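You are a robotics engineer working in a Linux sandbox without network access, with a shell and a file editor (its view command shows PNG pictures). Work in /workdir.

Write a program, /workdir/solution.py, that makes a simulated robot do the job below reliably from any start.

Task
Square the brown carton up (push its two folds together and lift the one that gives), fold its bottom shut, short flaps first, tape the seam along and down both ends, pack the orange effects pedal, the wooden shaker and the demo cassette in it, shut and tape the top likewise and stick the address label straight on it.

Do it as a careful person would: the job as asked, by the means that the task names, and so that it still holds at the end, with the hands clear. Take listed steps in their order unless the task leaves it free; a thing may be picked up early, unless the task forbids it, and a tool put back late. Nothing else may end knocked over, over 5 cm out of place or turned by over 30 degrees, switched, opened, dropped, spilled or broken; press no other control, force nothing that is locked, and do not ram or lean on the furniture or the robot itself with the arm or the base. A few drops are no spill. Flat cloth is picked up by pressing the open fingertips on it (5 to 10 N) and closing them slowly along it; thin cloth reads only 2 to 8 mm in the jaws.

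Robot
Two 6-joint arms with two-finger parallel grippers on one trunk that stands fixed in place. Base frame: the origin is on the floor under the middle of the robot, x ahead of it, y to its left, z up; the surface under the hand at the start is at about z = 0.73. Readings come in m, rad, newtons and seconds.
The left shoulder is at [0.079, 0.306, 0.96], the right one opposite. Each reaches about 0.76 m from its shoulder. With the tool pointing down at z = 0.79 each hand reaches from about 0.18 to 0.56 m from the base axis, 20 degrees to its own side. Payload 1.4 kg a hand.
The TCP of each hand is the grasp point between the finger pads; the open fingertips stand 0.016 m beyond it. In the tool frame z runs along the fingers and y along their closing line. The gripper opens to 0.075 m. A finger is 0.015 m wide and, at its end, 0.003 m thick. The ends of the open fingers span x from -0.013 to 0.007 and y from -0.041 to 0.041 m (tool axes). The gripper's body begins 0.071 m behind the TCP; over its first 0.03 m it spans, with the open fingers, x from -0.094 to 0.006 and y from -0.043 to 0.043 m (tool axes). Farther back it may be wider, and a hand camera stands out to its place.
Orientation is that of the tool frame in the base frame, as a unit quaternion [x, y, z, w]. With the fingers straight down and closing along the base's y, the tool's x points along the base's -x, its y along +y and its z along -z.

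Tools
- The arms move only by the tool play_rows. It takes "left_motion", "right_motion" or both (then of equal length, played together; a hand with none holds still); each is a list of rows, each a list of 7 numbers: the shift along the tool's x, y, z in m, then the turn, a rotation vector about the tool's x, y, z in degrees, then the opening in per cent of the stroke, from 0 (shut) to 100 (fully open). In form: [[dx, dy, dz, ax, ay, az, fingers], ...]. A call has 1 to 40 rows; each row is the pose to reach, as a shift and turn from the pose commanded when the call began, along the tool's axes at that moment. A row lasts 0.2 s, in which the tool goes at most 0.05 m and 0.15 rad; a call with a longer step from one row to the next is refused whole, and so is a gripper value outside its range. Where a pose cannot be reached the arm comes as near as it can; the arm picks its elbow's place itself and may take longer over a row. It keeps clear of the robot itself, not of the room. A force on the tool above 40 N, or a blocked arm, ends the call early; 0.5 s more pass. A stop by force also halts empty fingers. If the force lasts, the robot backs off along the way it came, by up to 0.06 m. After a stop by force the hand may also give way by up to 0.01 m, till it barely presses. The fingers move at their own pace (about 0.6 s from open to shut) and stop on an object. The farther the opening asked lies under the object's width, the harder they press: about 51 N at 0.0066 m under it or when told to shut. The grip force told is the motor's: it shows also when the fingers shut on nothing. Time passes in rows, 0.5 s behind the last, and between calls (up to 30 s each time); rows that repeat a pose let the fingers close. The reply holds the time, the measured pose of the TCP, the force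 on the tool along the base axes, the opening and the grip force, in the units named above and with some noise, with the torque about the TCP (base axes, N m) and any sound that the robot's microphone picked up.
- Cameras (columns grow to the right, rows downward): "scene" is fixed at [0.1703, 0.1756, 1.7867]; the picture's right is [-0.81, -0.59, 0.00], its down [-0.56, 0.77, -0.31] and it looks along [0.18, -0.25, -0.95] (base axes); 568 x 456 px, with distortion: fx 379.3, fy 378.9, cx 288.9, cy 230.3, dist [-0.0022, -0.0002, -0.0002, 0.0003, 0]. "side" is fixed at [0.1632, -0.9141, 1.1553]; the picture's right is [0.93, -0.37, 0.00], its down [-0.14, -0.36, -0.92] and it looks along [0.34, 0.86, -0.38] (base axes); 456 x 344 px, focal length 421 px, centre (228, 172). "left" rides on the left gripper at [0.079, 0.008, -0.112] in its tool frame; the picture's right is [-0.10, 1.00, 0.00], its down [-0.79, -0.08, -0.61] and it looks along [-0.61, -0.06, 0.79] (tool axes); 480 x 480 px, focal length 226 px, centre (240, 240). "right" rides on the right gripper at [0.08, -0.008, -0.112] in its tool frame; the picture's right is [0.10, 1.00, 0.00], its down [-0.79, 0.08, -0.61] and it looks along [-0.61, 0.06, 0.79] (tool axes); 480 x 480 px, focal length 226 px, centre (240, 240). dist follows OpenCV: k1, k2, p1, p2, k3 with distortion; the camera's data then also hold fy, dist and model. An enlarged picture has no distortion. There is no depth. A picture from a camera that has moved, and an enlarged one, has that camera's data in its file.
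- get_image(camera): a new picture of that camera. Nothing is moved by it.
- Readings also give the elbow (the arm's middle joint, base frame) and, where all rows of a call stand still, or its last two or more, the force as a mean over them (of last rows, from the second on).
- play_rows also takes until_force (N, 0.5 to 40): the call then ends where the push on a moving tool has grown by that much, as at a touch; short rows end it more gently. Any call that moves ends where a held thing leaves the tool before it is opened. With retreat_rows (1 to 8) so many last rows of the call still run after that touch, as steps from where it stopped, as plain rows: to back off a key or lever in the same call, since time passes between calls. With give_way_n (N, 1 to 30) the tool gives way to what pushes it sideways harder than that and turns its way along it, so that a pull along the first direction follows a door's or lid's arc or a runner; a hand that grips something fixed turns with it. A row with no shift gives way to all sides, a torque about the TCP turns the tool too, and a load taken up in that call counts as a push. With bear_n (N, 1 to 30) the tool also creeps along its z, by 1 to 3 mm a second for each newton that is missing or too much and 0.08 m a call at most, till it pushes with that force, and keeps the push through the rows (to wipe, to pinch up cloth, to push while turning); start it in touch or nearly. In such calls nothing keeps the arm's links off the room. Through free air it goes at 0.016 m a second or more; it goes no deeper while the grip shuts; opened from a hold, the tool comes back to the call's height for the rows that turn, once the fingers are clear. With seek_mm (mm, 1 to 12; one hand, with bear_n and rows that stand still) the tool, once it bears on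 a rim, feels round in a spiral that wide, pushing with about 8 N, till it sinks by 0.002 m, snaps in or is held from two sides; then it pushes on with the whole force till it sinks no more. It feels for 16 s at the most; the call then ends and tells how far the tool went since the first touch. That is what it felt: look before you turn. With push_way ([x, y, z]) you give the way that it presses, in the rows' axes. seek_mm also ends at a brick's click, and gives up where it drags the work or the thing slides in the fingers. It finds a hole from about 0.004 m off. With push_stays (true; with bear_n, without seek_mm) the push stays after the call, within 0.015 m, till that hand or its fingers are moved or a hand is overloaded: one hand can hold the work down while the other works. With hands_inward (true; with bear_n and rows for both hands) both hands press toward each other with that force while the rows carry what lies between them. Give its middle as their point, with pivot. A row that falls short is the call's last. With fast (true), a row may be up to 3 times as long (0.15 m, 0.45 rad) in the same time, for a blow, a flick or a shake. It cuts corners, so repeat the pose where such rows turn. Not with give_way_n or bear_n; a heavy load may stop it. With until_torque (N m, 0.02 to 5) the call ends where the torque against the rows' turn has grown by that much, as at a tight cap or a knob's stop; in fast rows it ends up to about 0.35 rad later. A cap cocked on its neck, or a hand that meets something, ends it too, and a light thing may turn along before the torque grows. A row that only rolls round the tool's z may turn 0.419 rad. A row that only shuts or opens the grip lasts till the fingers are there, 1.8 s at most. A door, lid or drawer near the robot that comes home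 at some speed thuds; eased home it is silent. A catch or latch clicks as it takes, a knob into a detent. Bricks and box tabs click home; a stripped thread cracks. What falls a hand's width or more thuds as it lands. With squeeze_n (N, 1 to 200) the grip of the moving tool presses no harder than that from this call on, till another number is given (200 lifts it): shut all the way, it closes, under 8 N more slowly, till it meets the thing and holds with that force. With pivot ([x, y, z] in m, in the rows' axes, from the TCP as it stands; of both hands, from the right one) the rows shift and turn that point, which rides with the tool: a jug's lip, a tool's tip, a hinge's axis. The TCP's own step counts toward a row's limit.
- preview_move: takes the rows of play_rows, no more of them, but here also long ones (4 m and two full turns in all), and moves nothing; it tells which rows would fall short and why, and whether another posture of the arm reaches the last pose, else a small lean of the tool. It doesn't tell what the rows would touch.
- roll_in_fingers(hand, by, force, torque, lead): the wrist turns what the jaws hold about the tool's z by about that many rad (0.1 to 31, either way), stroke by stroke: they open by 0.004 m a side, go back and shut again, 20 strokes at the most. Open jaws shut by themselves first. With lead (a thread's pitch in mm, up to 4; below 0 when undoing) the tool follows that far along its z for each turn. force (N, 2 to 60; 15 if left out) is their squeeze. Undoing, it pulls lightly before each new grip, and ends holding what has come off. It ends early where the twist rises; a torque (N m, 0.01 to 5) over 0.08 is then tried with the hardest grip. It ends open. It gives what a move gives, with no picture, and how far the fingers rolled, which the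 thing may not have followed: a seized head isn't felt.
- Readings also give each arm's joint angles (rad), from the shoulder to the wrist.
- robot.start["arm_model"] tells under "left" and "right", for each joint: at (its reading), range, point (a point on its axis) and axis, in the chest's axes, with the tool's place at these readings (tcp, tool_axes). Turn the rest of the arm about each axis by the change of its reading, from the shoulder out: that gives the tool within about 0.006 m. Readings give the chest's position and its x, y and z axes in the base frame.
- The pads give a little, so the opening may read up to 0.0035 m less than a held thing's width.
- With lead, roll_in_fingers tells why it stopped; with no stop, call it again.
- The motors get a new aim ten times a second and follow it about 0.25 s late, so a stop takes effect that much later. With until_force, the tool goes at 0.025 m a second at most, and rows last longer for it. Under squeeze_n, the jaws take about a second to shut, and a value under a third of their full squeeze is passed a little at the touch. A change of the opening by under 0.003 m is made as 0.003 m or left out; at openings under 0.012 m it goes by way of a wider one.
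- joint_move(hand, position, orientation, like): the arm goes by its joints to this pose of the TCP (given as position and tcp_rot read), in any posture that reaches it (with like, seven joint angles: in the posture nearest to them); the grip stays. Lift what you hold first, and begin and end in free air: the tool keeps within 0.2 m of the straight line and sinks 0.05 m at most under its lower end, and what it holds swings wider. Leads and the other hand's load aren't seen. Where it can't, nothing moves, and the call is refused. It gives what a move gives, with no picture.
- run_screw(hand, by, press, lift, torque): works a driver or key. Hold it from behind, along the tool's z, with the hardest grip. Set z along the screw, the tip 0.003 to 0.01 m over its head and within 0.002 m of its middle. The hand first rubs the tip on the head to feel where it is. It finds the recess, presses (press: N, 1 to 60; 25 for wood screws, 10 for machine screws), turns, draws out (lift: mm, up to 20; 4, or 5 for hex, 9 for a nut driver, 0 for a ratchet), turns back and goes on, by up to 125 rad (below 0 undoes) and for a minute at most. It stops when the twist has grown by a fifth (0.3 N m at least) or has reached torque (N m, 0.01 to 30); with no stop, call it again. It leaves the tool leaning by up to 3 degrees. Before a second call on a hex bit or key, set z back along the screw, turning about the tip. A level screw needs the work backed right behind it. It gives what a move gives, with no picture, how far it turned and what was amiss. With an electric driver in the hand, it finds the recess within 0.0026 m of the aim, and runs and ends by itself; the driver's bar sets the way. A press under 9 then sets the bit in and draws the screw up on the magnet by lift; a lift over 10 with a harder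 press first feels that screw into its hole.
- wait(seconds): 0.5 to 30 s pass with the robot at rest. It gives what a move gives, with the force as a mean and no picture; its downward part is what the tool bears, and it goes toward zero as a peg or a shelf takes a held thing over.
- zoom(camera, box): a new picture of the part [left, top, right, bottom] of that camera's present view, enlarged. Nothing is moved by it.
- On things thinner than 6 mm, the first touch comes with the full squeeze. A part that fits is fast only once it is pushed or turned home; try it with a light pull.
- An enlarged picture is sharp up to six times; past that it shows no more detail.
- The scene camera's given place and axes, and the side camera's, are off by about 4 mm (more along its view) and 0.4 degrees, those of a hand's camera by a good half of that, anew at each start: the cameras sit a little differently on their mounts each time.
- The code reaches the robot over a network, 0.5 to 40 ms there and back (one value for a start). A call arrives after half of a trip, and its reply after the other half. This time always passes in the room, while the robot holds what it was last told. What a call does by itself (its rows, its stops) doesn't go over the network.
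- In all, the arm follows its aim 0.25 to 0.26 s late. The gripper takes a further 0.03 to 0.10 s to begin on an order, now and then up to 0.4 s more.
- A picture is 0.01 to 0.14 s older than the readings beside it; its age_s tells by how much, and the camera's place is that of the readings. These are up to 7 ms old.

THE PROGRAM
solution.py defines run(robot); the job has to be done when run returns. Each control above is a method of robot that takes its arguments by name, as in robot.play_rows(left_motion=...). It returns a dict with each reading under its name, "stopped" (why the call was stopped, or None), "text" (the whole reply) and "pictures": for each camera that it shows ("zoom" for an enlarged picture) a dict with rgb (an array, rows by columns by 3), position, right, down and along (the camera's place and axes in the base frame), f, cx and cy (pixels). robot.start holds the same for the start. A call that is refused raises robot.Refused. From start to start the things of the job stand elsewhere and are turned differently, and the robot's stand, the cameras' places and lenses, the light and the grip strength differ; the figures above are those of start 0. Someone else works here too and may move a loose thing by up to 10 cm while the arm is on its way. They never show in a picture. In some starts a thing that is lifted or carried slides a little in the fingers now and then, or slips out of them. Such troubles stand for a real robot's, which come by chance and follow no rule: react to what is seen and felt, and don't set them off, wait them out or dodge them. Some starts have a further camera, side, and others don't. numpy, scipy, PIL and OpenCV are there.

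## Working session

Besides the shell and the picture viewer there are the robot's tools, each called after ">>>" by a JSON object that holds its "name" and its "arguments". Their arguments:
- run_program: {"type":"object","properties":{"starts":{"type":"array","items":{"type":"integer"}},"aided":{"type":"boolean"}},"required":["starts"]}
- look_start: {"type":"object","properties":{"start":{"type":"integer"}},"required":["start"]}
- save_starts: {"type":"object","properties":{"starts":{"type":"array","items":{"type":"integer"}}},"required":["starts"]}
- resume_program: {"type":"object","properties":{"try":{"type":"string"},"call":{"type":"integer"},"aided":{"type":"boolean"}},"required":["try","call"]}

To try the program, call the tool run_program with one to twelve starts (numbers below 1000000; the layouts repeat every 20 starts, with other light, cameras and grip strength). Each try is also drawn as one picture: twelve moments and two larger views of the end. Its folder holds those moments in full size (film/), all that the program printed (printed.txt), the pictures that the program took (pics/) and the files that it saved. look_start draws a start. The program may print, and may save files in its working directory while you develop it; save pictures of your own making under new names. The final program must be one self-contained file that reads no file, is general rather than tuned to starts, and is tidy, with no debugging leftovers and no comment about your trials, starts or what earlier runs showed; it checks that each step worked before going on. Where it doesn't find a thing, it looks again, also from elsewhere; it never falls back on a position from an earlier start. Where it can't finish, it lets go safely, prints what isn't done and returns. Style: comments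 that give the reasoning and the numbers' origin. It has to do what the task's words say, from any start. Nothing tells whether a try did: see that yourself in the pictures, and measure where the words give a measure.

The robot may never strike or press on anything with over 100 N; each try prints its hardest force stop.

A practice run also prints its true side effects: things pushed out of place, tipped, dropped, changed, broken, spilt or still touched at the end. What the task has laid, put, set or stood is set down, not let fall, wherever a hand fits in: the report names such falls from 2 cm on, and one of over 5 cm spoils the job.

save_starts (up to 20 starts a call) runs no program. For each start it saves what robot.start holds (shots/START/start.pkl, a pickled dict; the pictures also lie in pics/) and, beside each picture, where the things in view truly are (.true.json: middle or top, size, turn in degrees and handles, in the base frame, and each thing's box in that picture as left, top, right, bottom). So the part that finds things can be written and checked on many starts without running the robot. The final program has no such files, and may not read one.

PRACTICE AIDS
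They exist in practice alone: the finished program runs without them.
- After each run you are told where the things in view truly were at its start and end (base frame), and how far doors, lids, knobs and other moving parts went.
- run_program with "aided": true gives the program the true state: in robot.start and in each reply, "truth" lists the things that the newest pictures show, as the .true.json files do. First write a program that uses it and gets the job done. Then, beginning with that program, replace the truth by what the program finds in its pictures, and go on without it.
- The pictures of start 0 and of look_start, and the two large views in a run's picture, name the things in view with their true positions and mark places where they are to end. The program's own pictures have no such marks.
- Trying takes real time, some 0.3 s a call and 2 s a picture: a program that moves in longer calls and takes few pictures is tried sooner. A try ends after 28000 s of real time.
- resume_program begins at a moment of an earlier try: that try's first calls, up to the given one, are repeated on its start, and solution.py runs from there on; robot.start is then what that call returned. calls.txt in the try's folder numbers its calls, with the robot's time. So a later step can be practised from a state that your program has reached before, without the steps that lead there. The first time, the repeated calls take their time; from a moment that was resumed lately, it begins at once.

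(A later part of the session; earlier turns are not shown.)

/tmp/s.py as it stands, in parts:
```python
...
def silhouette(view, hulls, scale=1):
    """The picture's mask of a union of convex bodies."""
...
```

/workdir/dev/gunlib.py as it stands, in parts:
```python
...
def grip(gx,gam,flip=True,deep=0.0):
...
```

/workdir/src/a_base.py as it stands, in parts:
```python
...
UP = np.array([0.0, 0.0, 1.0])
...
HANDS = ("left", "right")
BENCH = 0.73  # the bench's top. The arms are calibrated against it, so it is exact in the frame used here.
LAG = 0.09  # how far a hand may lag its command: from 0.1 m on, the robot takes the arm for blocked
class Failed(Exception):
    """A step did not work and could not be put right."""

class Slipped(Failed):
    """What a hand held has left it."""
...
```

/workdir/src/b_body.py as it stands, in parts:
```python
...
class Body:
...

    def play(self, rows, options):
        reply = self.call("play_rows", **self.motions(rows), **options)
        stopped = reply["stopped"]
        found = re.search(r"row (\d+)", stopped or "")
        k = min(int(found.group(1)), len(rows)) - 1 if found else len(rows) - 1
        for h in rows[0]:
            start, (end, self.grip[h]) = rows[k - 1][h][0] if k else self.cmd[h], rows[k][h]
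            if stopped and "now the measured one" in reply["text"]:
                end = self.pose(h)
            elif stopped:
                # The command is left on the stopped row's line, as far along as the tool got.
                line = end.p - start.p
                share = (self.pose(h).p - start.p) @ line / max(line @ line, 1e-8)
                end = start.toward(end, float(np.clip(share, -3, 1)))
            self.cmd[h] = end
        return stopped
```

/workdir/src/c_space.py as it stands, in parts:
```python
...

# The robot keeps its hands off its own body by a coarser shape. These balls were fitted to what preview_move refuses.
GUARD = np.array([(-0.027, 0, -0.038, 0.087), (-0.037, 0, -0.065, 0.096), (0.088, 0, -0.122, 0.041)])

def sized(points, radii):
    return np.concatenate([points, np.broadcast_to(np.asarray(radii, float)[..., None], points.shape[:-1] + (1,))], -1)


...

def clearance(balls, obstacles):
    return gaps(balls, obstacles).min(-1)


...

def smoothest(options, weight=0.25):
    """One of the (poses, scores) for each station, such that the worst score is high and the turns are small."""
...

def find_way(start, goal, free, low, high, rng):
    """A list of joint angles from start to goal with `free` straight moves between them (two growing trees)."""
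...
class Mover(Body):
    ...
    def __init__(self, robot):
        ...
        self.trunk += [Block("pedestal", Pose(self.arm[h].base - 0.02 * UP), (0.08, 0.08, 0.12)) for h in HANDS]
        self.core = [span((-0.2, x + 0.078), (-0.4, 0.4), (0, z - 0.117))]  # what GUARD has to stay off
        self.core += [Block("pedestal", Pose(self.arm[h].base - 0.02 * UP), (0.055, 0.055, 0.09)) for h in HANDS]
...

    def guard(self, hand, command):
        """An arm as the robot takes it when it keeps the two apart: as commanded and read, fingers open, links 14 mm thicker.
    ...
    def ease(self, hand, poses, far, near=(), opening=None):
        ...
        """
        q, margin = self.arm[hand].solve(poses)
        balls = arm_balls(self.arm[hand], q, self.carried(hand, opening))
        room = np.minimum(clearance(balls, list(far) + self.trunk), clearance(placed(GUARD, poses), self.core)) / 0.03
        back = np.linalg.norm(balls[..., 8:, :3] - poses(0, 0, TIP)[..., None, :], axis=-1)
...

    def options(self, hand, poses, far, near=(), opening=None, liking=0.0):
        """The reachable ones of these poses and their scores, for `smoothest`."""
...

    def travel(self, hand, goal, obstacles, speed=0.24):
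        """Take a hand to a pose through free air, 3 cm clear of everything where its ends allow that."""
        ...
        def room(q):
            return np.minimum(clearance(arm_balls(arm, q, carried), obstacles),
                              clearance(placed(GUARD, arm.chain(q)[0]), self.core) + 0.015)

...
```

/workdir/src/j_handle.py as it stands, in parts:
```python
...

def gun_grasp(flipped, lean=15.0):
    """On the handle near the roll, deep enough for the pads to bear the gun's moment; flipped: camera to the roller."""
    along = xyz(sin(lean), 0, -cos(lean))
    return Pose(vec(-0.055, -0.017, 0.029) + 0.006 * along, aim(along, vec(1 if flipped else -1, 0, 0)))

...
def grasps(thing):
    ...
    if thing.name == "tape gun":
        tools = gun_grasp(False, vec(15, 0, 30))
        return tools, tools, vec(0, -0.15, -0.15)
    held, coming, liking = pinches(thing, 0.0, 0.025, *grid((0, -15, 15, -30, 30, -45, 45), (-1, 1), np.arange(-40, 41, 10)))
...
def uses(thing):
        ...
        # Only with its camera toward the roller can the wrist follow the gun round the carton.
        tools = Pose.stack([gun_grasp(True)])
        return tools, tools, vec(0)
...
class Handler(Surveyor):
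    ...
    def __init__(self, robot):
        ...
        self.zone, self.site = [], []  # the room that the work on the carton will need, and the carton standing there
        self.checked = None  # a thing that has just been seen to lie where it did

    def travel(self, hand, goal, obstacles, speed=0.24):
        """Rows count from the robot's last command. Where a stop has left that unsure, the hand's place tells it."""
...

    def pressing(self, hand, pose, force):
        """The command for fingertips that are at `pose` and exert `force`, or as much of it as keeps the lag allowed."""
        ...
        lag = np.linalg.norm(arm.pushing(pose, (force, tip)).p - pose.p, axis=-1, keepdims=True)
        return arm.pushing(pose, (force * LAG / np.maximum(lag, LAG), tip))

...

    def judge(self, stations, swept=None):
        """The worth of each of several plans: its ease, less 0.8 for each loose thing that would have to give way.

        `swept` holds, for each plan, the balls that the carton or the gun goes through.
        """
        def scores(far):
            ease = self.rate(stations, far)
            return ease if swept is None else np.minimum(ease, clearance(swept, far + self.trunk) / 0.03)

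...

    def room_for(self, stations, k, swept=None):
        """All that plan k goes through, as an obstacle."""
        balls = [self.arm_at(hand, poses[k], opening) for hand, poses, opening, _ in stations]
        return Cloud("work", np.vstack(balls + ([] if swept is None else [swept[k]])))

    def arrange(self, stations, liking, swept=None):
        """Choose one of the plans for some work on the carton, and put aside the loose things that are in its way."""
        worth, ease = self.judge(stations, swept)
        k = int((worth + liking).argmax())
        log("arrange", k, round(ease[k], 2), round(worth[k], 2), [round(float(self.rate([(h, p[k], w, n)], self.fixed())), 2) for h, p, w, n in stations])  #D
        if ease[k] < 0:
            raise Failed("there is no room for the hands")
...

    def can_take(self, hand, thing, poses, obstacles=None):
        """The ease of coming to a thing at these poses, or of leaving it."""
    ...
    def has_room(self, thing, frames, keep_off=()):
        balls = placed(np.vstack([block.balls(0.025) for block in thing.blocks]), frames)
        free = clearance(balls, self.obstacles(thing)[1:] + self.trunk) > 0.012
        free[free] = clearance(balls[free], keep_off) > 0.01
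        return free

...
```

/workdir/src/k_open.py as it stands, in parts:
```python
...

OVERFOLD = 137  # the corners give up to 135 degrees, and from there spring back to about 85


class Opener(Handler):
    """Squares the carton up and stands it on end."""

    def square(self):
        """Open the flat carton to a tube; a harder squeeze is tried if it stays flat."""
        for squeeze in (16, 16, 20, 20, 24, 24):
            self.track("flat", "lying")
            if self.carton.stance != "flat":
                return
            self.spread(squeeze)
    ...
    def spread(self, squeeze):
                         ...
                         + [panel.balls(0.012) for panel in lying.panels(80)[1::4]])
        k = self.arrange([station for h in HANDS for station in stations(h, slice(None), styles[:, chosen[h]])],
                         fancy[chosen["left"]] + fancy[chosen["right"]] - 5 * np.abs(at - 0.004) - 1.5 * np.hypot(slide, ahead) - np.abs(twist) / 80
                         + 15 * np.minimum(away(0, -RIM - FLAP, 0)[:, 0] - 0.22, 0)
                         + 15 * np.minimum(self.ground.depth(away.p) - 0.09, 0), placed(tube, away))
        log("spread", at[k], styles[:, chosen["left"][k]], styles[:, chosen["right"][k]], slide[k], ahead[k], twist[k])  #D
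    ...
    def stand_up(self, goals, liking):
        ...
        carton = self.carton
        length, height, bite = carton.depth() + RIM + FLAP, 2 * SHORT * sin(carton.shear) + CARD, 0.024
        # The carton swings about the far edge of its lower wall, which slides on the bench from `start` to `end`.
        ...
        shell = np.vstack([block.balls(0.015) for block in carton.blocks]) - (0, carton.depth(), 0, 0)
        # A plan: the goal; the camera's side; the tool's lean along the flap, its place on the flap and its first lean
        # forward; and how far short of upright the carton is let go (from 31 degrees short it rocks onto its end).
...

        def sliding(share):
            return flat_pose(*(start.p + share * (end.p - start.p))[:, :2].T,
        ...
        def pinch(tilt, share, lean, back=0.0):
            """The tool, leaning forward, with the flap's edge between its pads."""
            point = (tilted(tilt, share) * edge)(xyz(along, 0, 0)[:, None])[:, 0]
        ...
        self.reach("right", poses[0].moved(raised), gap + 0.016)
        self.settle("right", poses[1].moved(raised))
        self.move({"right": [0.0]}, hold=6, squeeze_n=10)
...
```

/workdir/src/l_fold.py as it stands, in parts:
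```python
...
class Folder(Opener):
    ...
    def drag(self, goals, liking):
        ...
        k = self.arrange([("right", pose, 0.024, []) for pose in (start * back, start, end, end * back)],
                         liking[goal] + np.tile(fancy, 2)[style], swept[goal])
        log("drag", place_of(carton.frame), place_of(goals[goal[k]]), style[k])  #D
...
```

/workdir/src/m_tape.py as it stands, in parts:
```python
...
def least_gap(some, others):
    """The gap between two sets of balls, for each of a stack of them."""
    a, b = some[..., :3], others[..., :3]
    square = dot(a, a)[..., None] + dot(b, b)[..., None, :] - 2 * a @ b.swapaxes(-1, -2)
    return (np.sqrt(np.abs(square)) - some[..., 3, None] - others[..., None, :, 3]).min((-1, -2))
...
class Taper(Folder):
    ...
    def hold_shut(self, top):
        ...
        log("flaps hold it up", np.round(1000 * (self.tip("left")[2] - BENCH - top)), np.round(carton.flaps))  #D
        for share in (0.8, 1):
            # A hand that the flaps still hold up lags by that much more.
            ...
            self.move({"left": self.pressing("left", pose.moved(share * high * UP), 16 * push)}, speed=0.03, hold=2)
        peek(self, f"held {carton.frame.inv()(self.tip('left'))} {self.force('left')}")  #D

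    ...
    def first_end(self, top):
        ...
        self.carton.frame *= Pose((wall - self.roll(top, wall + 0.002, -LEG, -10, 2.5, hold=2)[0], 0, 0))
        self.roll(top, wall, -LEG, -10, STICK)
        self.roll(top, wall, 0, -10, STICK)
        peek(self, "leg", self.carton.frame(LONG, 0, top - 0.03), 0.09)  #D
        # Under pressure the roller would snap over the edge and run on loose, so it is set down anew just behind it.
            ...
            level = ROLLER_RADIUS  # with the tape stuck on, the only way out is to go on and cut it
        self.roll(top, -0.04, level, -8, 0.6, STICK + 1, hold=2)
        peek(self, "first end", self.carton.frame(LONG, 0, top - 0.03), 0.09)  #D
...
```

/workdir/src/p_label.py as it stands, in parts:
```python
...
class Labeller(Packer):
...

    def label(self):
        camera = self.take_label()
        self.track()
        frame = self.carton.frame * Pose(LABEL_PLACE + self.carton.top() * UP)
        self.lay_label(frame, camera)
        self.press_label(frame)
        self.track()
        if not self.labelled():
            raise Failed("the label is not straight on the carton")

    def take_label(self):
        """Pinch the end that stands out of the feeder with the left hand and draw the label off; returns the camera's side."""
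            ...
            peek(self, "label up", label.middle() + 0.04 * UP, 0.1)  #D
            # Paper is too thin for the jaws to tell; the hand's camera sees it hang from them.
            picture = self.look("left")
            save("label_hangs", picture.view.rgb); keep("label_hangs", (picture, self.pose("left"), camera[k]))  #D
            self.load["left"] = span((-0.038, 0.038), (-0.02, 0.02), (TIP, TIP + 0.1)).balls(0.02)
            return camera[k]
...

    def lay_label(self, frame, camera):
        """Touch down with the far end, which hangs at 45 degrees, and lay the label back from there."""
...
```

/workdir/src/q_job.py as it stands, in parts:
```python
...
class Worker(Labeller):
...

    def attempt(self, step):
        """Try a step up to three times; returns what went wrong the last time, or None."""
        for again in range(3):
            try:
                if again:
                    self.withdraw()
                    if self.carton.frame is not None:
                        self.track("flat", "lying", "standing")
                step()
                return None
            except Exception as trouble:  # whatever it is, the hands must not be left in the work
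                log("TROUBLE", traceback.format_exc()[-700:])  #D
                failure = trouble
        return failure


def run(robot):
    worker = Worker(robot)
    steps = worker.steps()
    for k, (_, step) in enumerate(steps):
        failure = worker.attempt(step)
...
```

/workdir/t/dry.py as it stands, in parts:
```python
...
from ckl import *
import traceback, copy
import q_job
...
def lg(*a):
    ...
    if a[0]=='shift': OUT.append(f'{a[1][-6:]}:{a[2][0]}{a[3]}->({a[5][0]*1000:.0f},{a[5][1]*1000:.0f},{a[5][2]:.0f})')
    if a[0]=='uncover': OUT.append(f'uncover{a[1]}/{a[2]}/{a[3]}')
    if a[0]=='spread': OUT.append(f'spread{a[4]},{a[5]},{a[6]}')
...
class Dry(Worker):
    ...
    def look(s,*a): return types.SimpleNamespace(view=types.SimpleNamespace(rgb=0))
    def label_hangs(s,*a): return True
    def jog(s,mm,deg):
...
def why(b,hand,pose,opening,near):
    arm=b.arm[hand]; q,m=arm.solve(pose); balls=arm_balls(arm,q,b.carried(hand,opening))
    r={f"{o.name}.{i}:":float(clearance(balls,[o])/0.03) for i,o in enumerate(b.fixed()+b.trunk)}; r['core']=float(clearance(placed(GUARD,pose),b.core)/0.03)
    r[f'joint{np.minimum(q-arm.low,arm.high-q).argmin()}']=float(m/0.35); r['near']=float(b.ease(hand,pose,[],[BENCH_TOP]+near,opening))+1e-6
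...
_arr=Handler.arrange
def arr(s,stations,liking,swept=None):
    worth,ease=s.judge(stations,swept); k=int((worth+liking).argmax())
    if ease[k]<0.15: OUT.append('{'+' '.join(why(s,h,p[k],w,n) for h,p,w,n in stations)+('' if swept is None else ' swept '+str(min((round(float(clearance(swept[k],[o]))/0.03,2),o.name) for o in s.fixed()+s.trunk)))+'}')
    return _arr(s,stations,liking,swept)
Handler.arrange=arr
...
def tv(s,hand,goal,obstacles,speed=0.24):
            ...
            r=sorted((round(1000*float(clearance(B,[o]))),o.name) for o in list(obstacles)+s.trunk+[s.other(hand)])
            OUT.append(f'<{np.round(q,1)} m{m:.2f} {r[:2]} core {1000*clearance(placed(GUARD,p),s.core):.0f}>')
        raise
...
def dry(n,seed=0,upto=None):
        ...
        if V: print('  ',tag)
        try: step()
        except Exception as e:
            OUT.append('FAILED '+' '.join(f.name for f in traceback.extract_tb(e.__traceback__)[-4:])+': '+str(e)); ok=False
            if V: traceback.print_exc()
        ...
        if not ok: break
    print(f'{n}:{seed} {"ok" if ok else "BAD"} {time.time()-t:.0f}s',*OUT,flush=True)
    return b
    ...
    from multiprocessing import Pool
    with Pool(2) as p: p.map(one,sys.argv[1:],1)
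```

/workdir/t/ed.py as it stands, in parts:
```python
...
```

```bash
cd /workdir/t; grep -n "class Failed\|class Slipped" -A2 ../src/a_base.py; python3 - <<'E'
from ed import sub
sub('a_base.py',('class Slipped(','class Cramped(Failed):\n    """The hands have no room for a step where the carton is."""\n\n\nclass Slipped('))
sub('b_body.py',(('    def play(self, rows, options):',None),'''    def play(self, rows, options):
        """Play up to 40 rows, and work out where the robot's commands have been left."""
        before = {h: self.pose(h) for h in HANDS}
        reply = self.call("play_rows", **self.motions(rows), **options)
        stopped = reply["stopped"]
        found = re.search(r"row (\\d+)", stopped or "")
        last = min(int(found.group(1)), len(rows)) if found else len(rows)
        if stopped and "now the measured one" in reply["text"]:
            self.cmd = {h: self.pose(h) if h in rows[0] else before[h] for h in HANDS}
            self.grip.update({h: opening for h, (_, opening) in rows[last - 1].items()})
            return stopped
        for h in rows[0]:
            way, self.grip[h] = [self.cmd[h]] + [row[h][0] for row in rows], rows[last - 1][h][1]
            short = re.search(h + r" hand out of reach[^:]*: row ([\\d, ]+) \\(row \\d+: the arm would meet[^;]*; short by ([\\d.]+)", reply["text"])
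            missed = [int(row) for row in short.group(1).split(",")] if short else []
            if stopped:
                # The command is left on the stopped row's line, as far along as the tool got.
                k, line = last, way[last].p - way[last - 1].p
                share = np.clip((self.pose(h).p - way[k - 1].p) @ line / max(line @ line, 1e-8), -3, 1)
            elif last in missed:
                # Keeping clear of the robot itself, it stays behind on the first row that it couldn't finish.
                k = min(row for row in missed if set(range(row, last)) <= set(missed))
                share = max(1 - float(short.group(2)) / max(way[k - 1].gap(way[k])[0], 1e-4), 0) * (k == missed[0])
            else:
                k, share = last, 1.0
            self.cmd[h] = way[k] if share == 1 else way[k - 1].toward(way[k], float(share))
        return stopped
'''))
sub('c_space.py',
 (("# The robot keeps its hands off its own body","\n\ndef sized"),'''# The robot keeps its hands off its own body by a coarser shape: these balls, and one of 74 mm round the wrist's pitch joint.
# They were fitted to what preview_move refuses, which they miss by 8 mm at the most.
GUARD = np.array([(-0.027, 0, -0.038, 0.087), (-0.037, 0, -0.065, 0.096), (0.088, 0, -0.122, 0.045), (-0.043, 0, -0.162, 0.062)])
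'''),
 ('''def clearance(balls, obstacles):
    return gaps(balls, obstacles).min(-1)
''','''def in_parts(function, *stacks, size=400):
    """A function's values for long stacks of arguments, taken a part at a time to spare the memory."""
    return np.concatenate([function(*(stack[k:k + size] for stack in stacks)) for k in range(0, len(stacks[0]), size)])


def clearance(balls, obstacles):
    if balls.ndim == 3 and balls.size > 400000:
        return in_parts(lambda some: gaps(some, obstacles).min(-1), balls, size=1 + 100000 // balls.shape[1])
    return gaps(balls, obstacles).min(-1)
'''),
 (('def smoothest(','def find_way'),''),
 (('    def options(','    def travel('),''),
 ('(-0.4, 0.4), (0, z - 0.117))]','(-0.412, 0.412), (0, z - 0.117))]'),
 ('''    def guard(self, hand, command):''','''    def body_gap(self, hand, q):
        """How much nearer to its body the robot would let an arm come."""
        pose, points, _ = self.arm[hand].chain(q)
        return clearance(np.concatenate([placed(GUARD, pose), sized(points[..., 3:4, :], 0.074)], -2), self.core) - 0.004

    def guard(self, hand, command):'''),
 ('''        q, margin = self.arm[hand].solve(poses)
        balls = arm_balls(self.arm[hand], q, self.carried(hand, opening))
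''','''        if poses.p.size > 3 * 800:
            return in_parts(lambda k: self.ease(hand, poses[k], far, near, opening), np.arange(len(poses.p)), size=800)
        q, margin = self.arm[hand].solve(poses)
        balls = arm_balls(self.arm[hand], q, self.carried(hand, opening))
'''),
 ('clearance(placed(GUARD, poses), self.core)) / 0.03','self.body_gap(hand, q)) / 0.03'),
 ('''            return np.minimum(clearance(arm_balls(arm, q, carried), obstacles),
                              clearance(placed(GUARD, arm.chain(q)[0]), self.core) + 0.015)''','''            return np.minimum(clearance(arm_balls(arm, q, carried), obstacles), self.body_gap(hand, q) + 0.01)'''))
sub('j_handle.py',
 ('''        self.checked = None  # a thing that has just been seen to lie where it did
''','''        self.checked = None  # a thing that has just been seen to lie where it did
        self.least_ease = 0.0  # that a plan must have; the models of arms and things are a few millimetres too large
'''),
 ('''    def pressing(self, hand, pose, force):''','''    def pressing(self, hand, pose, force, most=LAG):'''),
 ('force * LAG / np.maximum(lag, LAG)','force * most / np.maximum(lag, most)'),
 ('def judge(self, stations, swept=None):','def judge(self, stations, swept=None, which=slice(None)):'),
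 ("`swept` holds, for each plan, the balls that the carton or the gun goes through.","`swept` holds sets of balls that the carton or the gun goes through: one for each plan, or `which` tells the plans' sets."),
 ('clearance(swept, far + self.trunk) / 0.03)','clearance(swept, far + self.trunk)[which] / 0.03)'),
 ('def room_for(self, stations, k, swept=None):','def room_for(self, stations, k, swept=None, which=slice(None)):'),
 ('[swept[k]])))','[swept[np.arange(len(swept))[which][k]]])))'),
 ('def arrange(self, stations, liking, swept=None):','def arrange(self, stations, liking, *swept):'),
 ('worth, ease = self.judge(stations, swept)','worth, ease = self.judge(stations, *swept)'),
 (('        if ease[k] < 0:','    def can_take'),'''        if ease[k] < self.least_ease:
            raise Cramped("there is no room for the hands")
        keep_off = [self.room_for(stations, k, *swept)] + self.zone
        for thing in (self.things[name] for name in reversed(LOOSE)):  # the gun first: it needs the most room
            if thing.frame is not None and clearance(np.vstack([block.balls(0.004) for block in thing.solid()]), keep_off) < 0.005:
                self.put_aside(thing, keep_off)
        return k

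'''),
 ('''        balls = placed(np.vstack([block.balls(0.025) for block in thing.blocks]), frames)
        free = clearance(balls, self.obstacles(thing)[1:] + self.trunk) > 0.012
        free[free] = clearance(balls[free], keep_off) > 0.01
''','''        shell = np.vstack([balls for block in thing.blocks for balls in (block.balls(0.025), sized(block.corners(), 0.0))])
        balls = placed(shell, frames)
        free = clearance(balls, self.obstacles(thing)[1:] + self.trunk) > 0.008
        free[free] = clearance(balls[free], keep_off) > 0.014
'''))
sub('k_open.py',
 ('''OVERFOLD = 137  # the corners give up to 135 degrees, and from there spring back to about 85
''','''OVERFOLD = 137  # the corners give up to 135 degrees, and from there spring back to about 85
# Ways to pinch the upper flap of the lying carton: the camera's side, the tool's lean along the flap, its place on it.
LIFTS = np.array(grid((-1, 1), (-35, -18, 0, 18, 35), (-0.03, 0.0)))
LIFT_BITE = 0.024


def lifting(edge, frame, style, lean, back=0.0):
    """The tool, leaning forward in a frame, with a flap's edge between its pads; `edge` is the pose of that one's middle."""
    camera, sway, along = style
    axes = frame.R @ turn(vec(1, 0, 0), lean) @ turn(vec(0, 1, 0), sway) @ aim(-UP, xyz(camera, 0, 0))
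    return tipped(edge.p + edge.R[..., 0] * along[..., None], axes) * Pose((LIFT_BITE - back) * UP)
'''),
 ('''        k = self.arrange([station for h in HANDS for station in stations(h, slice(None), styles[:, chosen[h]])],''',
  '''        mouth = away * Pose((0.01, -RIM - FLAP, 2 * SHORT))
        liftable = np.max([self.rate([("right", lifting(mouth, away, style, 45, back), 0.04, []) for back in (0, 0.04)], self.fixed())
                           for style in LIFTS.T], 0)
        k = self.arrange([station for h in HANDS for station in stations(h, slice(None), styles[:, chosen[h]])],'''),
 ('''+ 15 * np.minimum(away(0, -RIM - FLAP, 0)[:, 0] - 0.22, 0)
                         + 15 *''','''+ 1.5 * np.minimum(liftable, 0.6) + 15 *'''),
 ('''length, height, bite = carton.depth() + RIM + FLAP, 2 * SHORT * sin(carton.shear) + CARD, 0.024''','''length, height = carton.depth() + RIM + FLAP, 2 * SHORT * sin(carton.shear) + CARD'''),
 (("        # A plan: the goal; the camera's side;","        def sliding("),'''        # A plan: the goal, the pinch, and how far short of upright the carton is let go (from 31 short it rocks onto its end).
        goal, style, short = grid(np.arange(len(goals.p)), np.arange(LIFTS.shape[1]), (0, 7, 14))
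        end, style = (goals * Pose((-SHORT * cos(carton.shear), -height / 2, 0)))[goal], LIFTS[:, style]

'''),
 (('            """The tool, leaning forward, with the flap','        self.settle("right", poses[1]'),'''            return lifting(tilted(tilt, share) * edge, sliding(share), style, lean, back)

        stages = [(10, 0.08, 45), (20, 0.2, 45), (32, 0.35, 45), (45, 0.54, 45), (60, 0.75, 30), (74, 0.9, 16), (90 - short, 1, short)]
        poses = [pinch(0, 0, 45, 0.04), pinch(0, 0, 45)] + [pinch(*stage) for stage in stages]
        poses += [pinch(90, 1, short), pinch(90, 1, short, 0.04)]
        one_each = np.unique(goal, return_index=True)[1]
        swept = np.concatenate([placed(shell, tilted(*stage[:2])[one_each]) for stage in stages[1::2] + [(90, 1)]], 1)
        k = self.arrange([("right", pose, 0.04, []) for pose in poses[:2] + poses[4::2]],
                         liking[goal] - (style[1] / 50) ** 2 - 5 * np.abs(style[2]) - short / 70, swept, goal)
        log("stand", place_of(goals[goal[k]]), style[:, k], short[k])  #D
        poses = [pose[k] for pose in poses]
        # Coming at a slant, the upper finger takes the flap's face while the lower one passes under its edge.
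        raised = LIFT_BITE / 2 * start.R @ (0, cos(45), sin(45))
        self.reach("right", poses[0].moved(raised), LIFT_BITE + 0.016)
'''))
sub('l_fold.py',('swept[goal])','swept, goal)'))
sub('m_tape.py',
 ('''    a, b = some[..., :3], others[..., :3]
''','''    if len(some) > 40:
        return in_parts(least_gap, some, others, size=40)
    a, b = some[..., :3], others[..., :3]
'''),
 (('        for share in (0.8, 1):','        peek(self, f"held'),'''        lag = LAG
        for _ in range(5):
            # A hand that the flaps still hold up lags by that much more; one that is taken for blocked stops pressing.
            high = max(self.tip("left")[2] - BENCH - top, 0)
            if self.move({"left": self.pressing("left", pose.moved(high * UP), 16 * push, lag)}, speed=0.04, hold=2):
                lag -= 0.008
            elif high < 0.005:
                break
        if not -0.015 < self.tip("left")[2] - BENCH - top < 0.012:
            self.lift_off("left")
            raise Failed("the flaps can't be held shut")
'''),
 ('''        self.roll(top, wall, -LEG, -10, STICK)
        self.roll(top, wall, 0, -10, STICK)
''','''        slid = 0.0
        for up in (-LEG, 0):
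            # The wall and the arm give 3 mm; more than that is the carton sliding on.
            more = max(self.roll(top, wall, up, -10, STICK)[0] - wall - 0.006, 0)
            self.carton.frame, slid = self.carton.frame * Pose((-more, 0, 0)), slid + more
'''),
 ('self.roll(top, -0.04, level, -8,','self.roll(top, max(-0.04 - slid, along), level, -8,'))
sub('p_label.py',
 (('    def label(self):','        if not self.labelled():'),'''    def label(self):
        carton = self.carton
        if "white" not in carton.colours:
            camera = self.take_label()
            self.track()
            frame = carton.frame * Pose(LABEL_PLACE + carton.top() * UP)
            self.lay_label(frame, camera)
            carton.reshape(colours=carton.colours + ("white",))
            self.press_label(frame)
        self.track()
'''),
 (("            # Paper is too thin for the jaws",'            self.load["left"] = span('),'''            # Paper is too thin for the jaws to tell; the hand's camera sees whether it still lies on the feeder.
            picture = self.look("left")
            left_behind = agreement(picture.view, label.evidence(picture, ()), label.shape())
            log("label left", left_behind); save("label_hangs", picture.view.rgb)  #D
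            if left_behind > 0.5:
                continue
'''))
sub('q_job.py',
 (('    def attempt(self, step):','\n\ndef run'),'''    def attempt(self, step):
        """Try a step up to four times; returns what went wrong the last time, or None."""
        carton, failure, self.least_ease = self.carton, None, 0.0
        for _ in range(4):
            try:
                if failure:
                    self.withdraw()
                    if carton.frame is not None:
                        self.track("flat", "lying", "standing")
                if isinstance(failure, Cramped):
                    self.least_ease -= 0.1
                    if carton.stance == "standing" and carton.flaps.min() < 90:
                        self.drag(*self.work_places((carton.top(),)))
                step()
                return None
            except Exception as trouble:  # whatever it is, the hands must not be left in the work
                log("TROUBLE", traceback.format_exc()[-700:])  #D
                failure = trouble
        return failure
'''))
E
grep -n "def agreement" -A12 ../src/d_sight.py; grep -n "def covered" -A8 ../src/d_sight.py; grep -n "def silhouette" -A16 ../src/d_sight.py; grep -n "options(\|smoothest" ../src/*.py; grep -h "out of reach" ../runs/09[05]*/calls.txt ../runs/09[05]*/log.txt | grep "row [0-9]*, " | head -2
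```

```text
18:class Failed(Exception):
19-    """A step did not work and could not be put right."""
20-
--
22:class Slipped(Failed):
23-    """What a hand held has left it."""
24-
88:def agreement(view, evidence, hulls):
89-    """How well a shape matches, from 0 to 1: it has the colour inside its outline and lacks it just outside.
90-
91-    A shape with less than half of its outline in sight matches the less for it.
92-    """
93-    inside = silhouette(view, hulls)
94-    width = int(np.clip(np.sqrt(inside.sum()) / 15, 1, 8))
95-    near, far = (cv2.dilate(inside, np.ones((2 * k + 1,) * 2, np.uint8)) for k in (1, 1 + width))
96-    inner, outer = evidence[inside > 0], evidence[far > near]
97-    whole = cv2.convexHull(view.pixel(np.concatenate(hulls)).astype(np.float32))
98-    share = np.count_nonzero(outer) / (cv2.arcLength(whole, True) * width + 1)
99-    within, without = (np.maximum(part, 0).sum() / (np.abs(part).sum() + 1) for part in (inner, outer))
100-    return float(within - without) * min(1.0, share / 0.5)
72:def covered(view, evidence, hulls):
73-    return float(np.vdot(evidence, silhouette(view, hulls).astype(np.float32)))
74-
75-
76-def best_fit(score, start, steps, rounds=3):
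77-    """The parameters near `start` with the highest score; `steps` are their likely errors."""
78-    x, steps = np.array(start, float), np.array(steps, float)
79-    for size in 0.35 ** np.arange(rounds):
80-        simplex = np.vstack([0 * x, np.eye(len(x))]) - 1 / (len(x) + 1)
23:def silhouette(view, hulls, scale=1):
24-    """The picture's mask of a union of convex bodies."""
25-    mask = np.zeros((scale * view.size[::-1]).astype(int), np.uint8)
26-    pixels = np.clip(((view.pixel(np.concatenate(hulls)) + 0.5) * scale - 0.5) * 16, -1e5, 1e5).round().astype(np.int32)
27-    first = 0
28-    for hull in hulls:
29-        cv2.fillConvexPoly(mask, cv2.convexHull(pixels[first:first + len(hull)]), 1, shift=4)
30-        first += len(hull)
31-    return mask
32-
33-
34-def robot_hulls(arm, q, opening):
35-    """An arm as convex bodies with 4 mm to spare: two fingers, the gripper's parts, the links."""
36-    own = hand_balls(opening)
37-    balls, finger = arm_balls(arm, q, own), np.arange(48)
38-    parts = [finger[own[finger, 1] < 0], finger[own[finger, 1] > 0], np.r_[48:60], np.r_[60:63], np.r_[63:68],
39-             np.r_[68:75], np.r_[68, 75, 76], np.r_[62, 74, 77, 78]]
```

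```bash
cd /workdir/t; python3 - <<'E'
from ed import sub
sub('p_label.py',("left_behind = agreement(picture.view, label.evidence(picture, ()), label.shape())","left_behind = np.mean(label.evidence(picture, ())[silhouette(picture.view, label.shape()) > 0] > 0)"),
 (("            # Paper is too thin for the jaws",'            self.load["left"] = span('),'''            if self.on_feeder():
                continue
'''),
 ('    def lay_label(','''    def on_feeder(self):
        """Paper is too thin for the jaws to tell; the left hand's camera sees whether the label is still where it lay."""
        label, picture = self.things["label"], self.look("left")
        white = label.evidence(picture, ())[silhouette(picture.view, label.shape()) > 0] > 0
        log("label left", white.mean(), white.size); save("label_hangs", picture.view.rgb)  #D
        return white.sum() > white.size / 2

    def lay_label('''))
s=open('dry.py').read()
s=s.replace("def label_hangs(s,*a): return True","def on_feeder(s): return False")
s=s.replace("r['core']=float(clearance(placed(GUARD,pose),b.core)/0.03)","r['core']=float(b.body_gap(hand,q)/0.03)")
s=s.replace("core {1000*clearance(placed(GUARD,p),s.core):.0f}","core {1000*s.body_gap(hand,q):.0f}")
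s=s.replace("def arr(s,stations,liking,swept=None):\n    worth,ease=s.judge(stations,swept)","def arr(s,stations,liking,*sw):\n    worth,ease=s.judge(stations,*sw)")
s=s.replace("('' if swept is None else ' swept '","('' if not sw else ' swept '").replace("clearance(swept[k],[o])","clearance(sw[0][sw[1][k] if sw[1:] else k],[o])").replace("_arr(s,stations,liking,swept)","_arr(s,stations,liking,*sw)")
s=s.replace("""        try: step()
        except Exception as e:
""","""        try:
            e=b.attempt(step)
            if e: raise e
        except Exception as e:
""")
s=s.replace("""{time.time()-t:.0f}s'""","""{time.time()-t:.0f}s {resource.getrusage(0).ru_maxrss//1024}MB'""").replace("import traceback, copy","import traceback, copy, resource")
s=s.replace("    if a[0]=='uncover':","    if a[0]=='TROUBLE': OUT.append('TROUBLE:'+a[1].strip().split('\\n')[-1][-40:])\n    if a[0]=='uncover':")
s=s.replace("with Pool(2) as p","with Pool(2,maxtasksperchild=1) as p")
open('dry.py','w').write(s)
E
cat > p16.py <<'E'
from ckl import *
import q_job
from q_job import *
for n in (5,9):
    b=load(f'095_start{n}','seal2',Worker)
    picture,pose,cam=pickle.load(open(f'/workdir/runs/095_start{n}/label_hangs.pkl','rb'))
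    label=b.things['label']; w=label.evidence(picture, ())[silhouette(picture.view, label.shape()) > 0] > 0
    print(n,w.mean(),w.size)
E
python3 p16.py; timeout 560 python3 dry.py 11 12 6 1 9 16 2>&1 | cut -c1-900
```

```text
5 0.0 5661
9 0.9575550122249389 10225
11:0 BAD 43s 127MB |square ssette:r3.42->(300,120,0) spread0.06,0.08,0 |stand @(440,-220,-58) |seal1 TROUBLE:ase.Failed: the flaps can't be held shut TROUBLE:ase.Failed: the flaps can't be held shut TROUBLE:ase.Failed: the flaps can't be held shut TROUBLE:ase.Failed: the flaps can't be held shut FAILED seal tape tape hold_shut: the flaps can't be held shut @(440,-220,-58)
12:0 BAD 69s 181MB |square TROUBLE:base.Failed: the tape gun can't be moved TROUBLE:base.Failed: the tape gun can't be moved TROUBLE:base.Failed: the tape gun can't be moved TROUBLE:base.Failed: the tape gun can't be moved FAILED arr arrange put_aside shift: the tape gun can't be moved @(478,-8,-123)
6:0 BAD 41s 133MB |square spread0.03,0.0,0 |stand @(400,-200,-62) |seal1 TROUBLE:ase.Failed: the flaps can't be held shut TROUBLE:ase.Failed: the flaps can't be held shut TROUBLE:ase.Failed: the flaps can't be held shut TROUBLE:ase.Failed: the flaps can't be held shut FAILED seal tape tape hold_shut: the flaps can't be held shut @(400,-200,-62)
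1:0 BAD 40s 165MB |square spread0.06,0.04,0 |stand @(440,-200,-58) |seal1 pe gun:r3.97->(480,-500,45) TROUBLE:ase.Failed: the flaps can't be held shut TROUBLE:ase.Failed: the flaps can't be held shut TROUBLE:ase.Failed: the flaps can't be held shut TROUBLE:ase.Failed: the flaps can't be held shut FAILED seal tape tape hold_shut: the flaps can't be held shut @(440,-200,-58)
9:0 BAD 41s 165MB |square spread0.09,0.0,-12 |stand @(400,-240,-62) |seal1 pe gun:r3.97->(420,-580,30) TROUBLE:ase.Failed: the flaps can't be held shut TROUBLE:ase.Failed: the flaps can't be held shut TROUBLE:ase.Failed: the flaps can't be held shut TROUBLE:ase.Failed: the flaps can't be held shut FAILED seal tape tape hold_shut: the flaps can't be held shut @(400,-240,-62)
   !! out of reach ['right'] -0.18
   !! out of reach ['right'] -0.13
16:0 BAD 46s 184MB |square pe gun:r2.2->(220,-580,-90) ssette:r4.4->(540,-180,-75) spread0.06,0.0,0 |stand @(380,-260,-66) |seal1 pe gun:r3.73->(260,-580,45) TROUBLE:ase.Failed: the flaps can't be held shut TROUBLE:ase.Failed: the flaps can't be held shut TROUBLE:ase.Failed: the flaps can't be held shut TROUBLE:ase.Failed: the flaps can't be held shut FAILED seal tape tape hold_shut: the flaps can't be held shut @(380,-260,-66)
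```

```bash
cd /workdir/t; python3 - <<'E'
s=open('dry.py').read()
s=s.replace("    def on_feeder(s)","    def hold_shut(s,top):\n        try: super().hold_shut(top)\n        except Failed as e:\n            if 'held shut' not in str(e): raise\n    def on_feeder(s)")
open('dry.py','w').write(s)
E
(timeout 1500 python3 dry.py 11 6 1 9 16 > /tmp/d1.txt 2>&1 &) ; cat map.py; cat > p16.py <<'E'
from dry import *
from map import draw
b=state(12); b.reserve((FIRST_TOP,SECOND_TOP))
print({k:P(v.frame) for k,v in b.things.items()})
draw(b)
g=b.things['tape gun']
for h in HANDS: print(h,[round(w[0],2) for w in b.ways_to_take(h,g)])
F=b.free_places(g,[]); print(len(F.p)); F=b.free_places(g,b.zone); print(len(F.p),[P(F[i]) for i in range(0,len(F.p),max(1,len(F.p)//12))])
E
python3 p16.py; python3 ../mont.py ../v/b.png 2 700 ../v/a.png ../shots/12/pics/000_scene.png
```

```text
from dry import *
def draw(b,title='',extra=(),S=420):
    im=np.full((int(0.85*S),int(1.15*S),3),255,np.uint8)
    px=lambda p:(np.column_stack([(0.42-p[:,1])*S,(0.85-p[:,0])*S])*16).astype(np.int32)
    def poly(p,c,fill=False):
        h=cv2.convexHull(px(p))
        cv2.fillConvexPoly(im,h,c,cv2.LINE_AA,4) if fill else cv2.polylines(im,[h],True,c,1,cv2.LINE_AA,4)
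    poly(b.ground.rim,(215,235,215),True)
    for k in b.ground.blocks: poly(k.corners(),(150,150,150),k.name!='sign')
    poly(b.trunk[0].corners(),(0,0,0),True)
    for t,c in zip(b.things.values(),[(170,120,60),(255,130,0),(0,0,255),(220,0,0),(0,0,0),(200,170,0)]):
        if t.frame is not None:
            for k in t.solid(): poly(k.corners(),c,t.name!='label')
    for p,c in extra: poly(p,c)
    cv2.putText(im,title,(4,18),0,0.6,(0,0,0),2)
    return im
if __name__=='__main__':
    ims=[]
    for n in range(20):
        b=state(n); f,w=b.work_places((FIRST_TOP,SECOND_TOP))
        ims.append(draw(b,f'{n} {w[0]:.2f} {P(f[0])}',[(f[0](upright(.217,.157,.1).corners()),(200,0,200))]))
    sheet(ims,4,480)
{'carton': '(478,-8,-123)', 'effects pedal': '(616,-136,123)', 'cassette': '(529,-226,67)', 'tape gun': '(268,-332,-44)', 'label': '(644,128,-61)', 'shaker': '(560,252,62)'}
left []
right []
339
283 ['(220,-380,-90)', '(260,-340,-75)', '(280,-340,-60)', '(300,-400,-60)', '(320,-440,-75)', '(340,-500,-90)', '(340,-400,-30)', '(360,-480,90)', '(380,-500,-75)', '(400,-540,-45)', '(420,-560,-75)', '(440,-580,-90)', '(460,-560,-45)']
```

View /workdir/v/b.png

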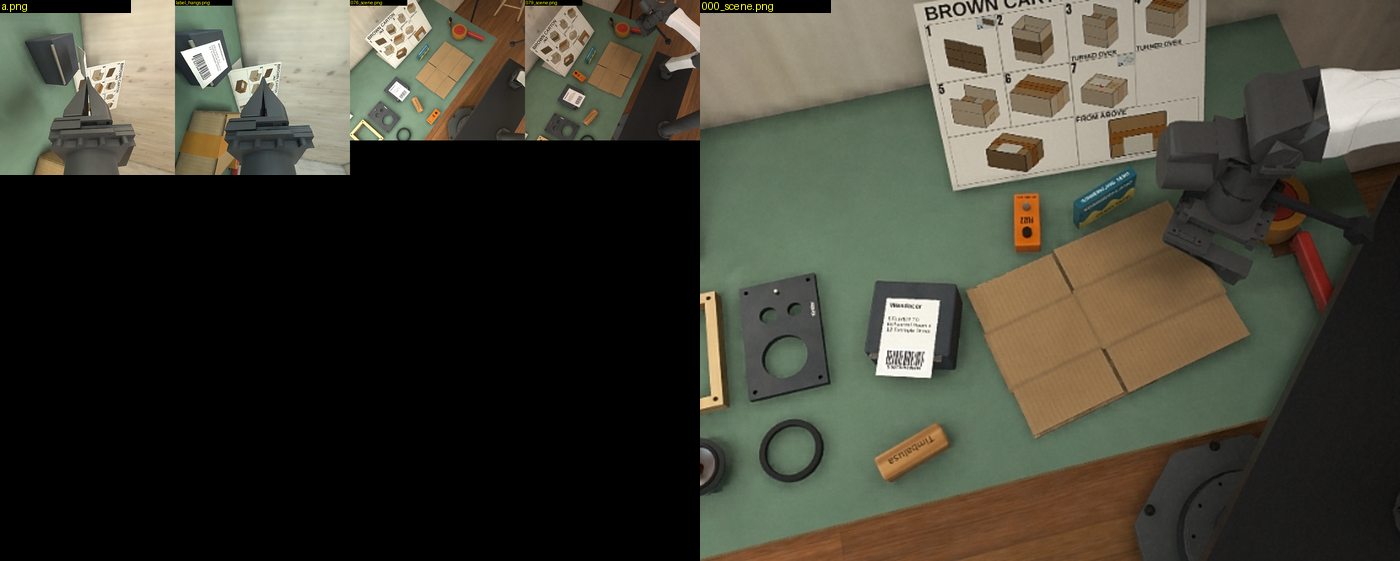

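```bash
cd /workdir/t; python3 - <<'E'
from ed import sub
sub('j_handle.py',('''def gun_grasp(flipped, lean=15.0):
    """On the handle near the roll, deep enough for the pads to bear the gun's moment; flipped: camera to the roller."""''','''def gun_grasp(camera=1, lean=15.0):
    """On the handle near the roll, deep enough for the pads to bear the gun's moment; camera 1 is toward the roller."""'''),
('aim(along, vec(1 if flipped else -1, 0, 0))','aim(along, xyz(camera, 0, 0))'),
('''        tools = gun_grasp(False, vec(15, 0, 30))
        return tools, tools, vec(0, -0.15, -0.15)''','''        camera, lean = grid((-1, 1), (30, 15, 0, -15, -30))
        tools = gun_grasp(camera, lean)
        return tools, tools, -np.abs(lean - 15) / 100'''),
('gun_grasp(True)','gun_grasp()'))
s=open('../src/m_tape.py').read().replace('gun_grasp(True)','gun_grasp()'); open('../src/m_tape.py','w').write(s)
E
grep -n "gun_grasp" ../src/*.py | cut -c1-140; V=1 timeout 500 python3 dry.py 12 2>&1 | cut -c1-1200 | tail -40; cat /tmp/d1.txt | cut -c1-700
```

```text
../src/j_handle.py:18:def gun_grasp(camera=1, lean=15.0):
../src/j_handle.py:45:        tools = gun_grasp(camera, lean)
../src/j_handle.py:57:        tools = Pose.stack([gun_grasp()])
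../src/m_tape.py:69:        return ([("right", gun * gun_grasp(), 0.024, []) for gun in guns], np.concatenate([placed(balls, gun) for gun in
../src/m_tape.py:74:        return guns, [self.arm["right"].pushing(gun * gun_grasp(), (GUN_WEIGHT * UP, gun(GUN_MIDDLE)), (force, gun(ROLLE
     anchor [0.53] [  0.075 -45.     65.    -30.   ]
   turn
     arrange 0 0.53 1.23 [1.0, 1.0, 1.0, 1.0, 1.0, 1.0, 1.0, 1.0]
     swing [array([ 0.87, -0.09, -0.49]), array([-0.5 ,  0.6 , -0.63])]
     places [  0.46  -0.08 -50.  ] [0.98 0.43]
     places [  0.449  -0.126 -54.   ] [-0.44 -0.44]
     places [  0.46  -0.08 -50.  ] [0.98 0.43]
     arrange 14 0.59 1.27 [0.72, 1.0, 1.0, 0.59]
     places [  0.46  -0.08 -50.  ] [0.98 0.98]
     places [  0.46  -0.08 -50.  ] [0.98 0.43]
   pedal
     stow effects pedal -15 0.214 0.67 [0.23 0.19 0.14 0.08 0.06 0.17]
   shaker
     stow shaker -15 0.215 0.86 [0.3  0.27 0.22 0.17 0.16 0.26]
   cassette
     stow cassette -20 0.243 0.85 [0.3  0.26 0.22 0.15 0.1  0.22]
   close2
     places [  0.46  -0.08 -50.  ] [0.98 0.98]
     places [  0.46  -0.08 -50.  ] [0.98 0.58]
     arrange 26 0.4 1.12 [1.0, 0.79, 0.49, 0.49, 0.87, 0.4]
     fold 1 right [-1.   20.   -0.01]
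     arrange 52 0.45 1.16 [1.0, 0.82, 0.75, 0.76, 0.91, 0.45]
     fold 0 right [  1.    -10.      0.025]
     arrange 21 1.0 1.6 [1.0, 1.0, 1.0, 1.0, 1.0, 1.0]
     fold 2 left [-1.   50.   -0.08]
     arrange 393 0.74 1.39 [0.74, 0.87]
     arrange 122 0.41 1.13 [1.0, 0.92, 0.41, 0.44, 0.74, 0.74]
     fold 3 left [  1.   -20.     0.02]
   !! out of reach ['right'] -0.04
     places [  0.46  -0.08 -50.  ] [0.98 0.98]
     places [  0.46  -0.08 -50.  ] [0.98 0.58]
   seal2
     arrange 0 0.62 1.29 [1.0, 1.0, 1.0, 0.62, 1.0, 1.0, 1.0]
     holder 1.0 [ 0.34  0.   -0.94]
     anchor [0.8] [  0.045 -45.     65.    -30.   ]
   label
     arrange 12 0.46 1.17 [0.96, 0.46, 1.0]
     label 80 -1
   tidy
12:0 ok 148s 180MB |square pe gun:r3.15->(300,-460,-75) ssette:r3.58->(440,-520,60)  pedal:r1.71->(420,-360,75) spread0.09,-0.04,0 |stand @(400,-160,-62) |close1 drag->(460,-120,-54) |turn drag->(460,-80,-50) @(460,-80,-50) |shaker shaker:l2.46->(280,-180,-60) |tidy pe gun:r2.42->(296,-332,-44)
6:0 ok 95s 126MB |square spread0.03,0.0,0 |stand @(400,-200,-62) |turn @(388,-204,-62) |cassette ssette:r1.97->(320,-440,60) |close2 drag->(440,-200,-54)
11:0 ok 112s 159MB |square ssette:r3.42->(300,120,0) spread0.06,0.08,0 |stand @(440,-220,-58) |turn @(429,-225,-58) |pedal  pedal:l2.92->(280,-20,75) |shaker shaker:l3.03->(340,20,45)
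```

```bash
cd /workdir; grep -n "left the tool\|not in the hand" runs/0[89]*/log.txt | cut -c1-150 | head -20; for d in runs/09[0-5]*; do n=$(grep -c "taken" $d/log.txt 2>/dev/null); [ "${n:-0}" -gt 0 ] && echo -n "$(basename $d):$n "; done; echo; cat /tmp/d1.txt | cut -c1-700
```

```text
runs/085_start5/log.txt:49:[475 t=760]   !! stopped in row 2 (right hand): the held thing left the tool; the commanded pose is now the measured one
runs/086_start5/log.txt:68:[479 t=766]   !! stopped in row 4 (right hand): the held thing left the tool; the commanded pose is now the measured one
runs/088_start5/log.txt:96:[184 t=282]   !! stopped in row 1 (right hand): the held thing left the tool; the commanded pose is now the measured one
runs/088_start5/log.txt:141:[271 t=428]   !! stopped in row 6 (right hand): the held thing left the tool; the commanded pose is now the measured one
runs/090_start0/log.txt:75:[183 t=308]   !! stopped in row 2 (right hand): the held thing left the tool; the commanded pose is now the measured one
runs/090_start0/log.txt:78:[185 t=310]   !! stopped in row 2 (right hand): the held thing left the tool; the commanded pose is now the measured one
runs/090_start10/log.txt:75:[169 t=281]   !! stopped in row 2 (right hand): the held thing left the tool; the commanded pose is now the measured one
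runs/090_start5/log.txt:112:[243 t=414]   !! stopped in row 5 (right hand): the held thing left the tool; the commanded pose is now the measured one
runs/090_start5/log.txt:121:a_base.Slipped: a move was stopped: stopped in row 5 (right hand): the held thing left the tool; the commanded pose is now
runs/090_start7/log.txt:89:[190 t=300]   !! stopped in row 1 (right hand): the held thing left the tool; the commanded pose is now the measured one
runs/092_start10/log.txt:70:[164 t=275]   !! stopped in row 2 (right hand): the held thing left the tool; the commanded pose is now the measured one
runs/092_start10/log.txt:72:[165 t=276]   !! stopped in row 2 (right hand): the held thing left the tool; the commanded pose is now the measured one
runs/092_start10/log.txt:213:[550 t=864]   !! stopped in row 2 (right hand): the held thing left the tool; the commanded pose is now the measured one
runs/092_start10/log.txt:229:[570 t=891]   !! stopped in row 2 (right hand): the held thing left the tool; the commanded pose is now the measured one
runs/092_start10/log.txt:231:[571 t=892]   !! stopped in row 1 (right hand): the held thing left the tool; the commanded pose is now the measured one
runs/092_start3/log.txt:81:[257 t=388]   !! stopped in row 1 (right hand): the held thing left the tool; the commanded pose is now the measured one
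runs/092_start3/log.txt:210:[486 t=831]   !! stopped in row 3 (right hand): the held thing left the tool; the commanded pose is now the measured one
runs/092_start7/log.txt:70:[167 t=272]   !! stopped in row 2 (right hand): the held thing left the tool; the commanded pose is now the measured one
runs/092_start7/log.txt:72:[168 t=273]   !! stopped in row 1 (right hand): the held thing left the tool; the commanded pose is now the measured one
runs/093_start0/log.txt:72:[180 t=306]   !! stopped in row 2 (right hand): the held thing left the tool; the commanded pose is now the measured one
090_start0:3 090_start10:1 090_start3:3 090_start5:2 090_start7:5 092_start10:9 092_start3:6 092_start5:2 092_start7:3 093_start0:5 093_start15:4 093_start18:1 093_start19:7 093_start2:2 093_start4:2 093_start8:6 093_start9:2 095_start0:3 095_start15:5 095_start5:7 095_start9:6 
6:0 ok 95s 126MB |square spread0.03,0.0,0 |stand @(400,-200,-62) |turn @(388,-204,-62) |cassette ssette:r1.97->(320,-440,60) |close2 drag->(440,-200,-54)
11:0 ok 112s 159MB |square ssette:r3.42->(300,120,0) spread0.06,0.08,0 |stand @(440,-220,-58) |turn @(429,-225,-58) |pedal  pedal:l2.92->(280,-20,75) |shaker shaker:l3.03->(340,20,45)
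```

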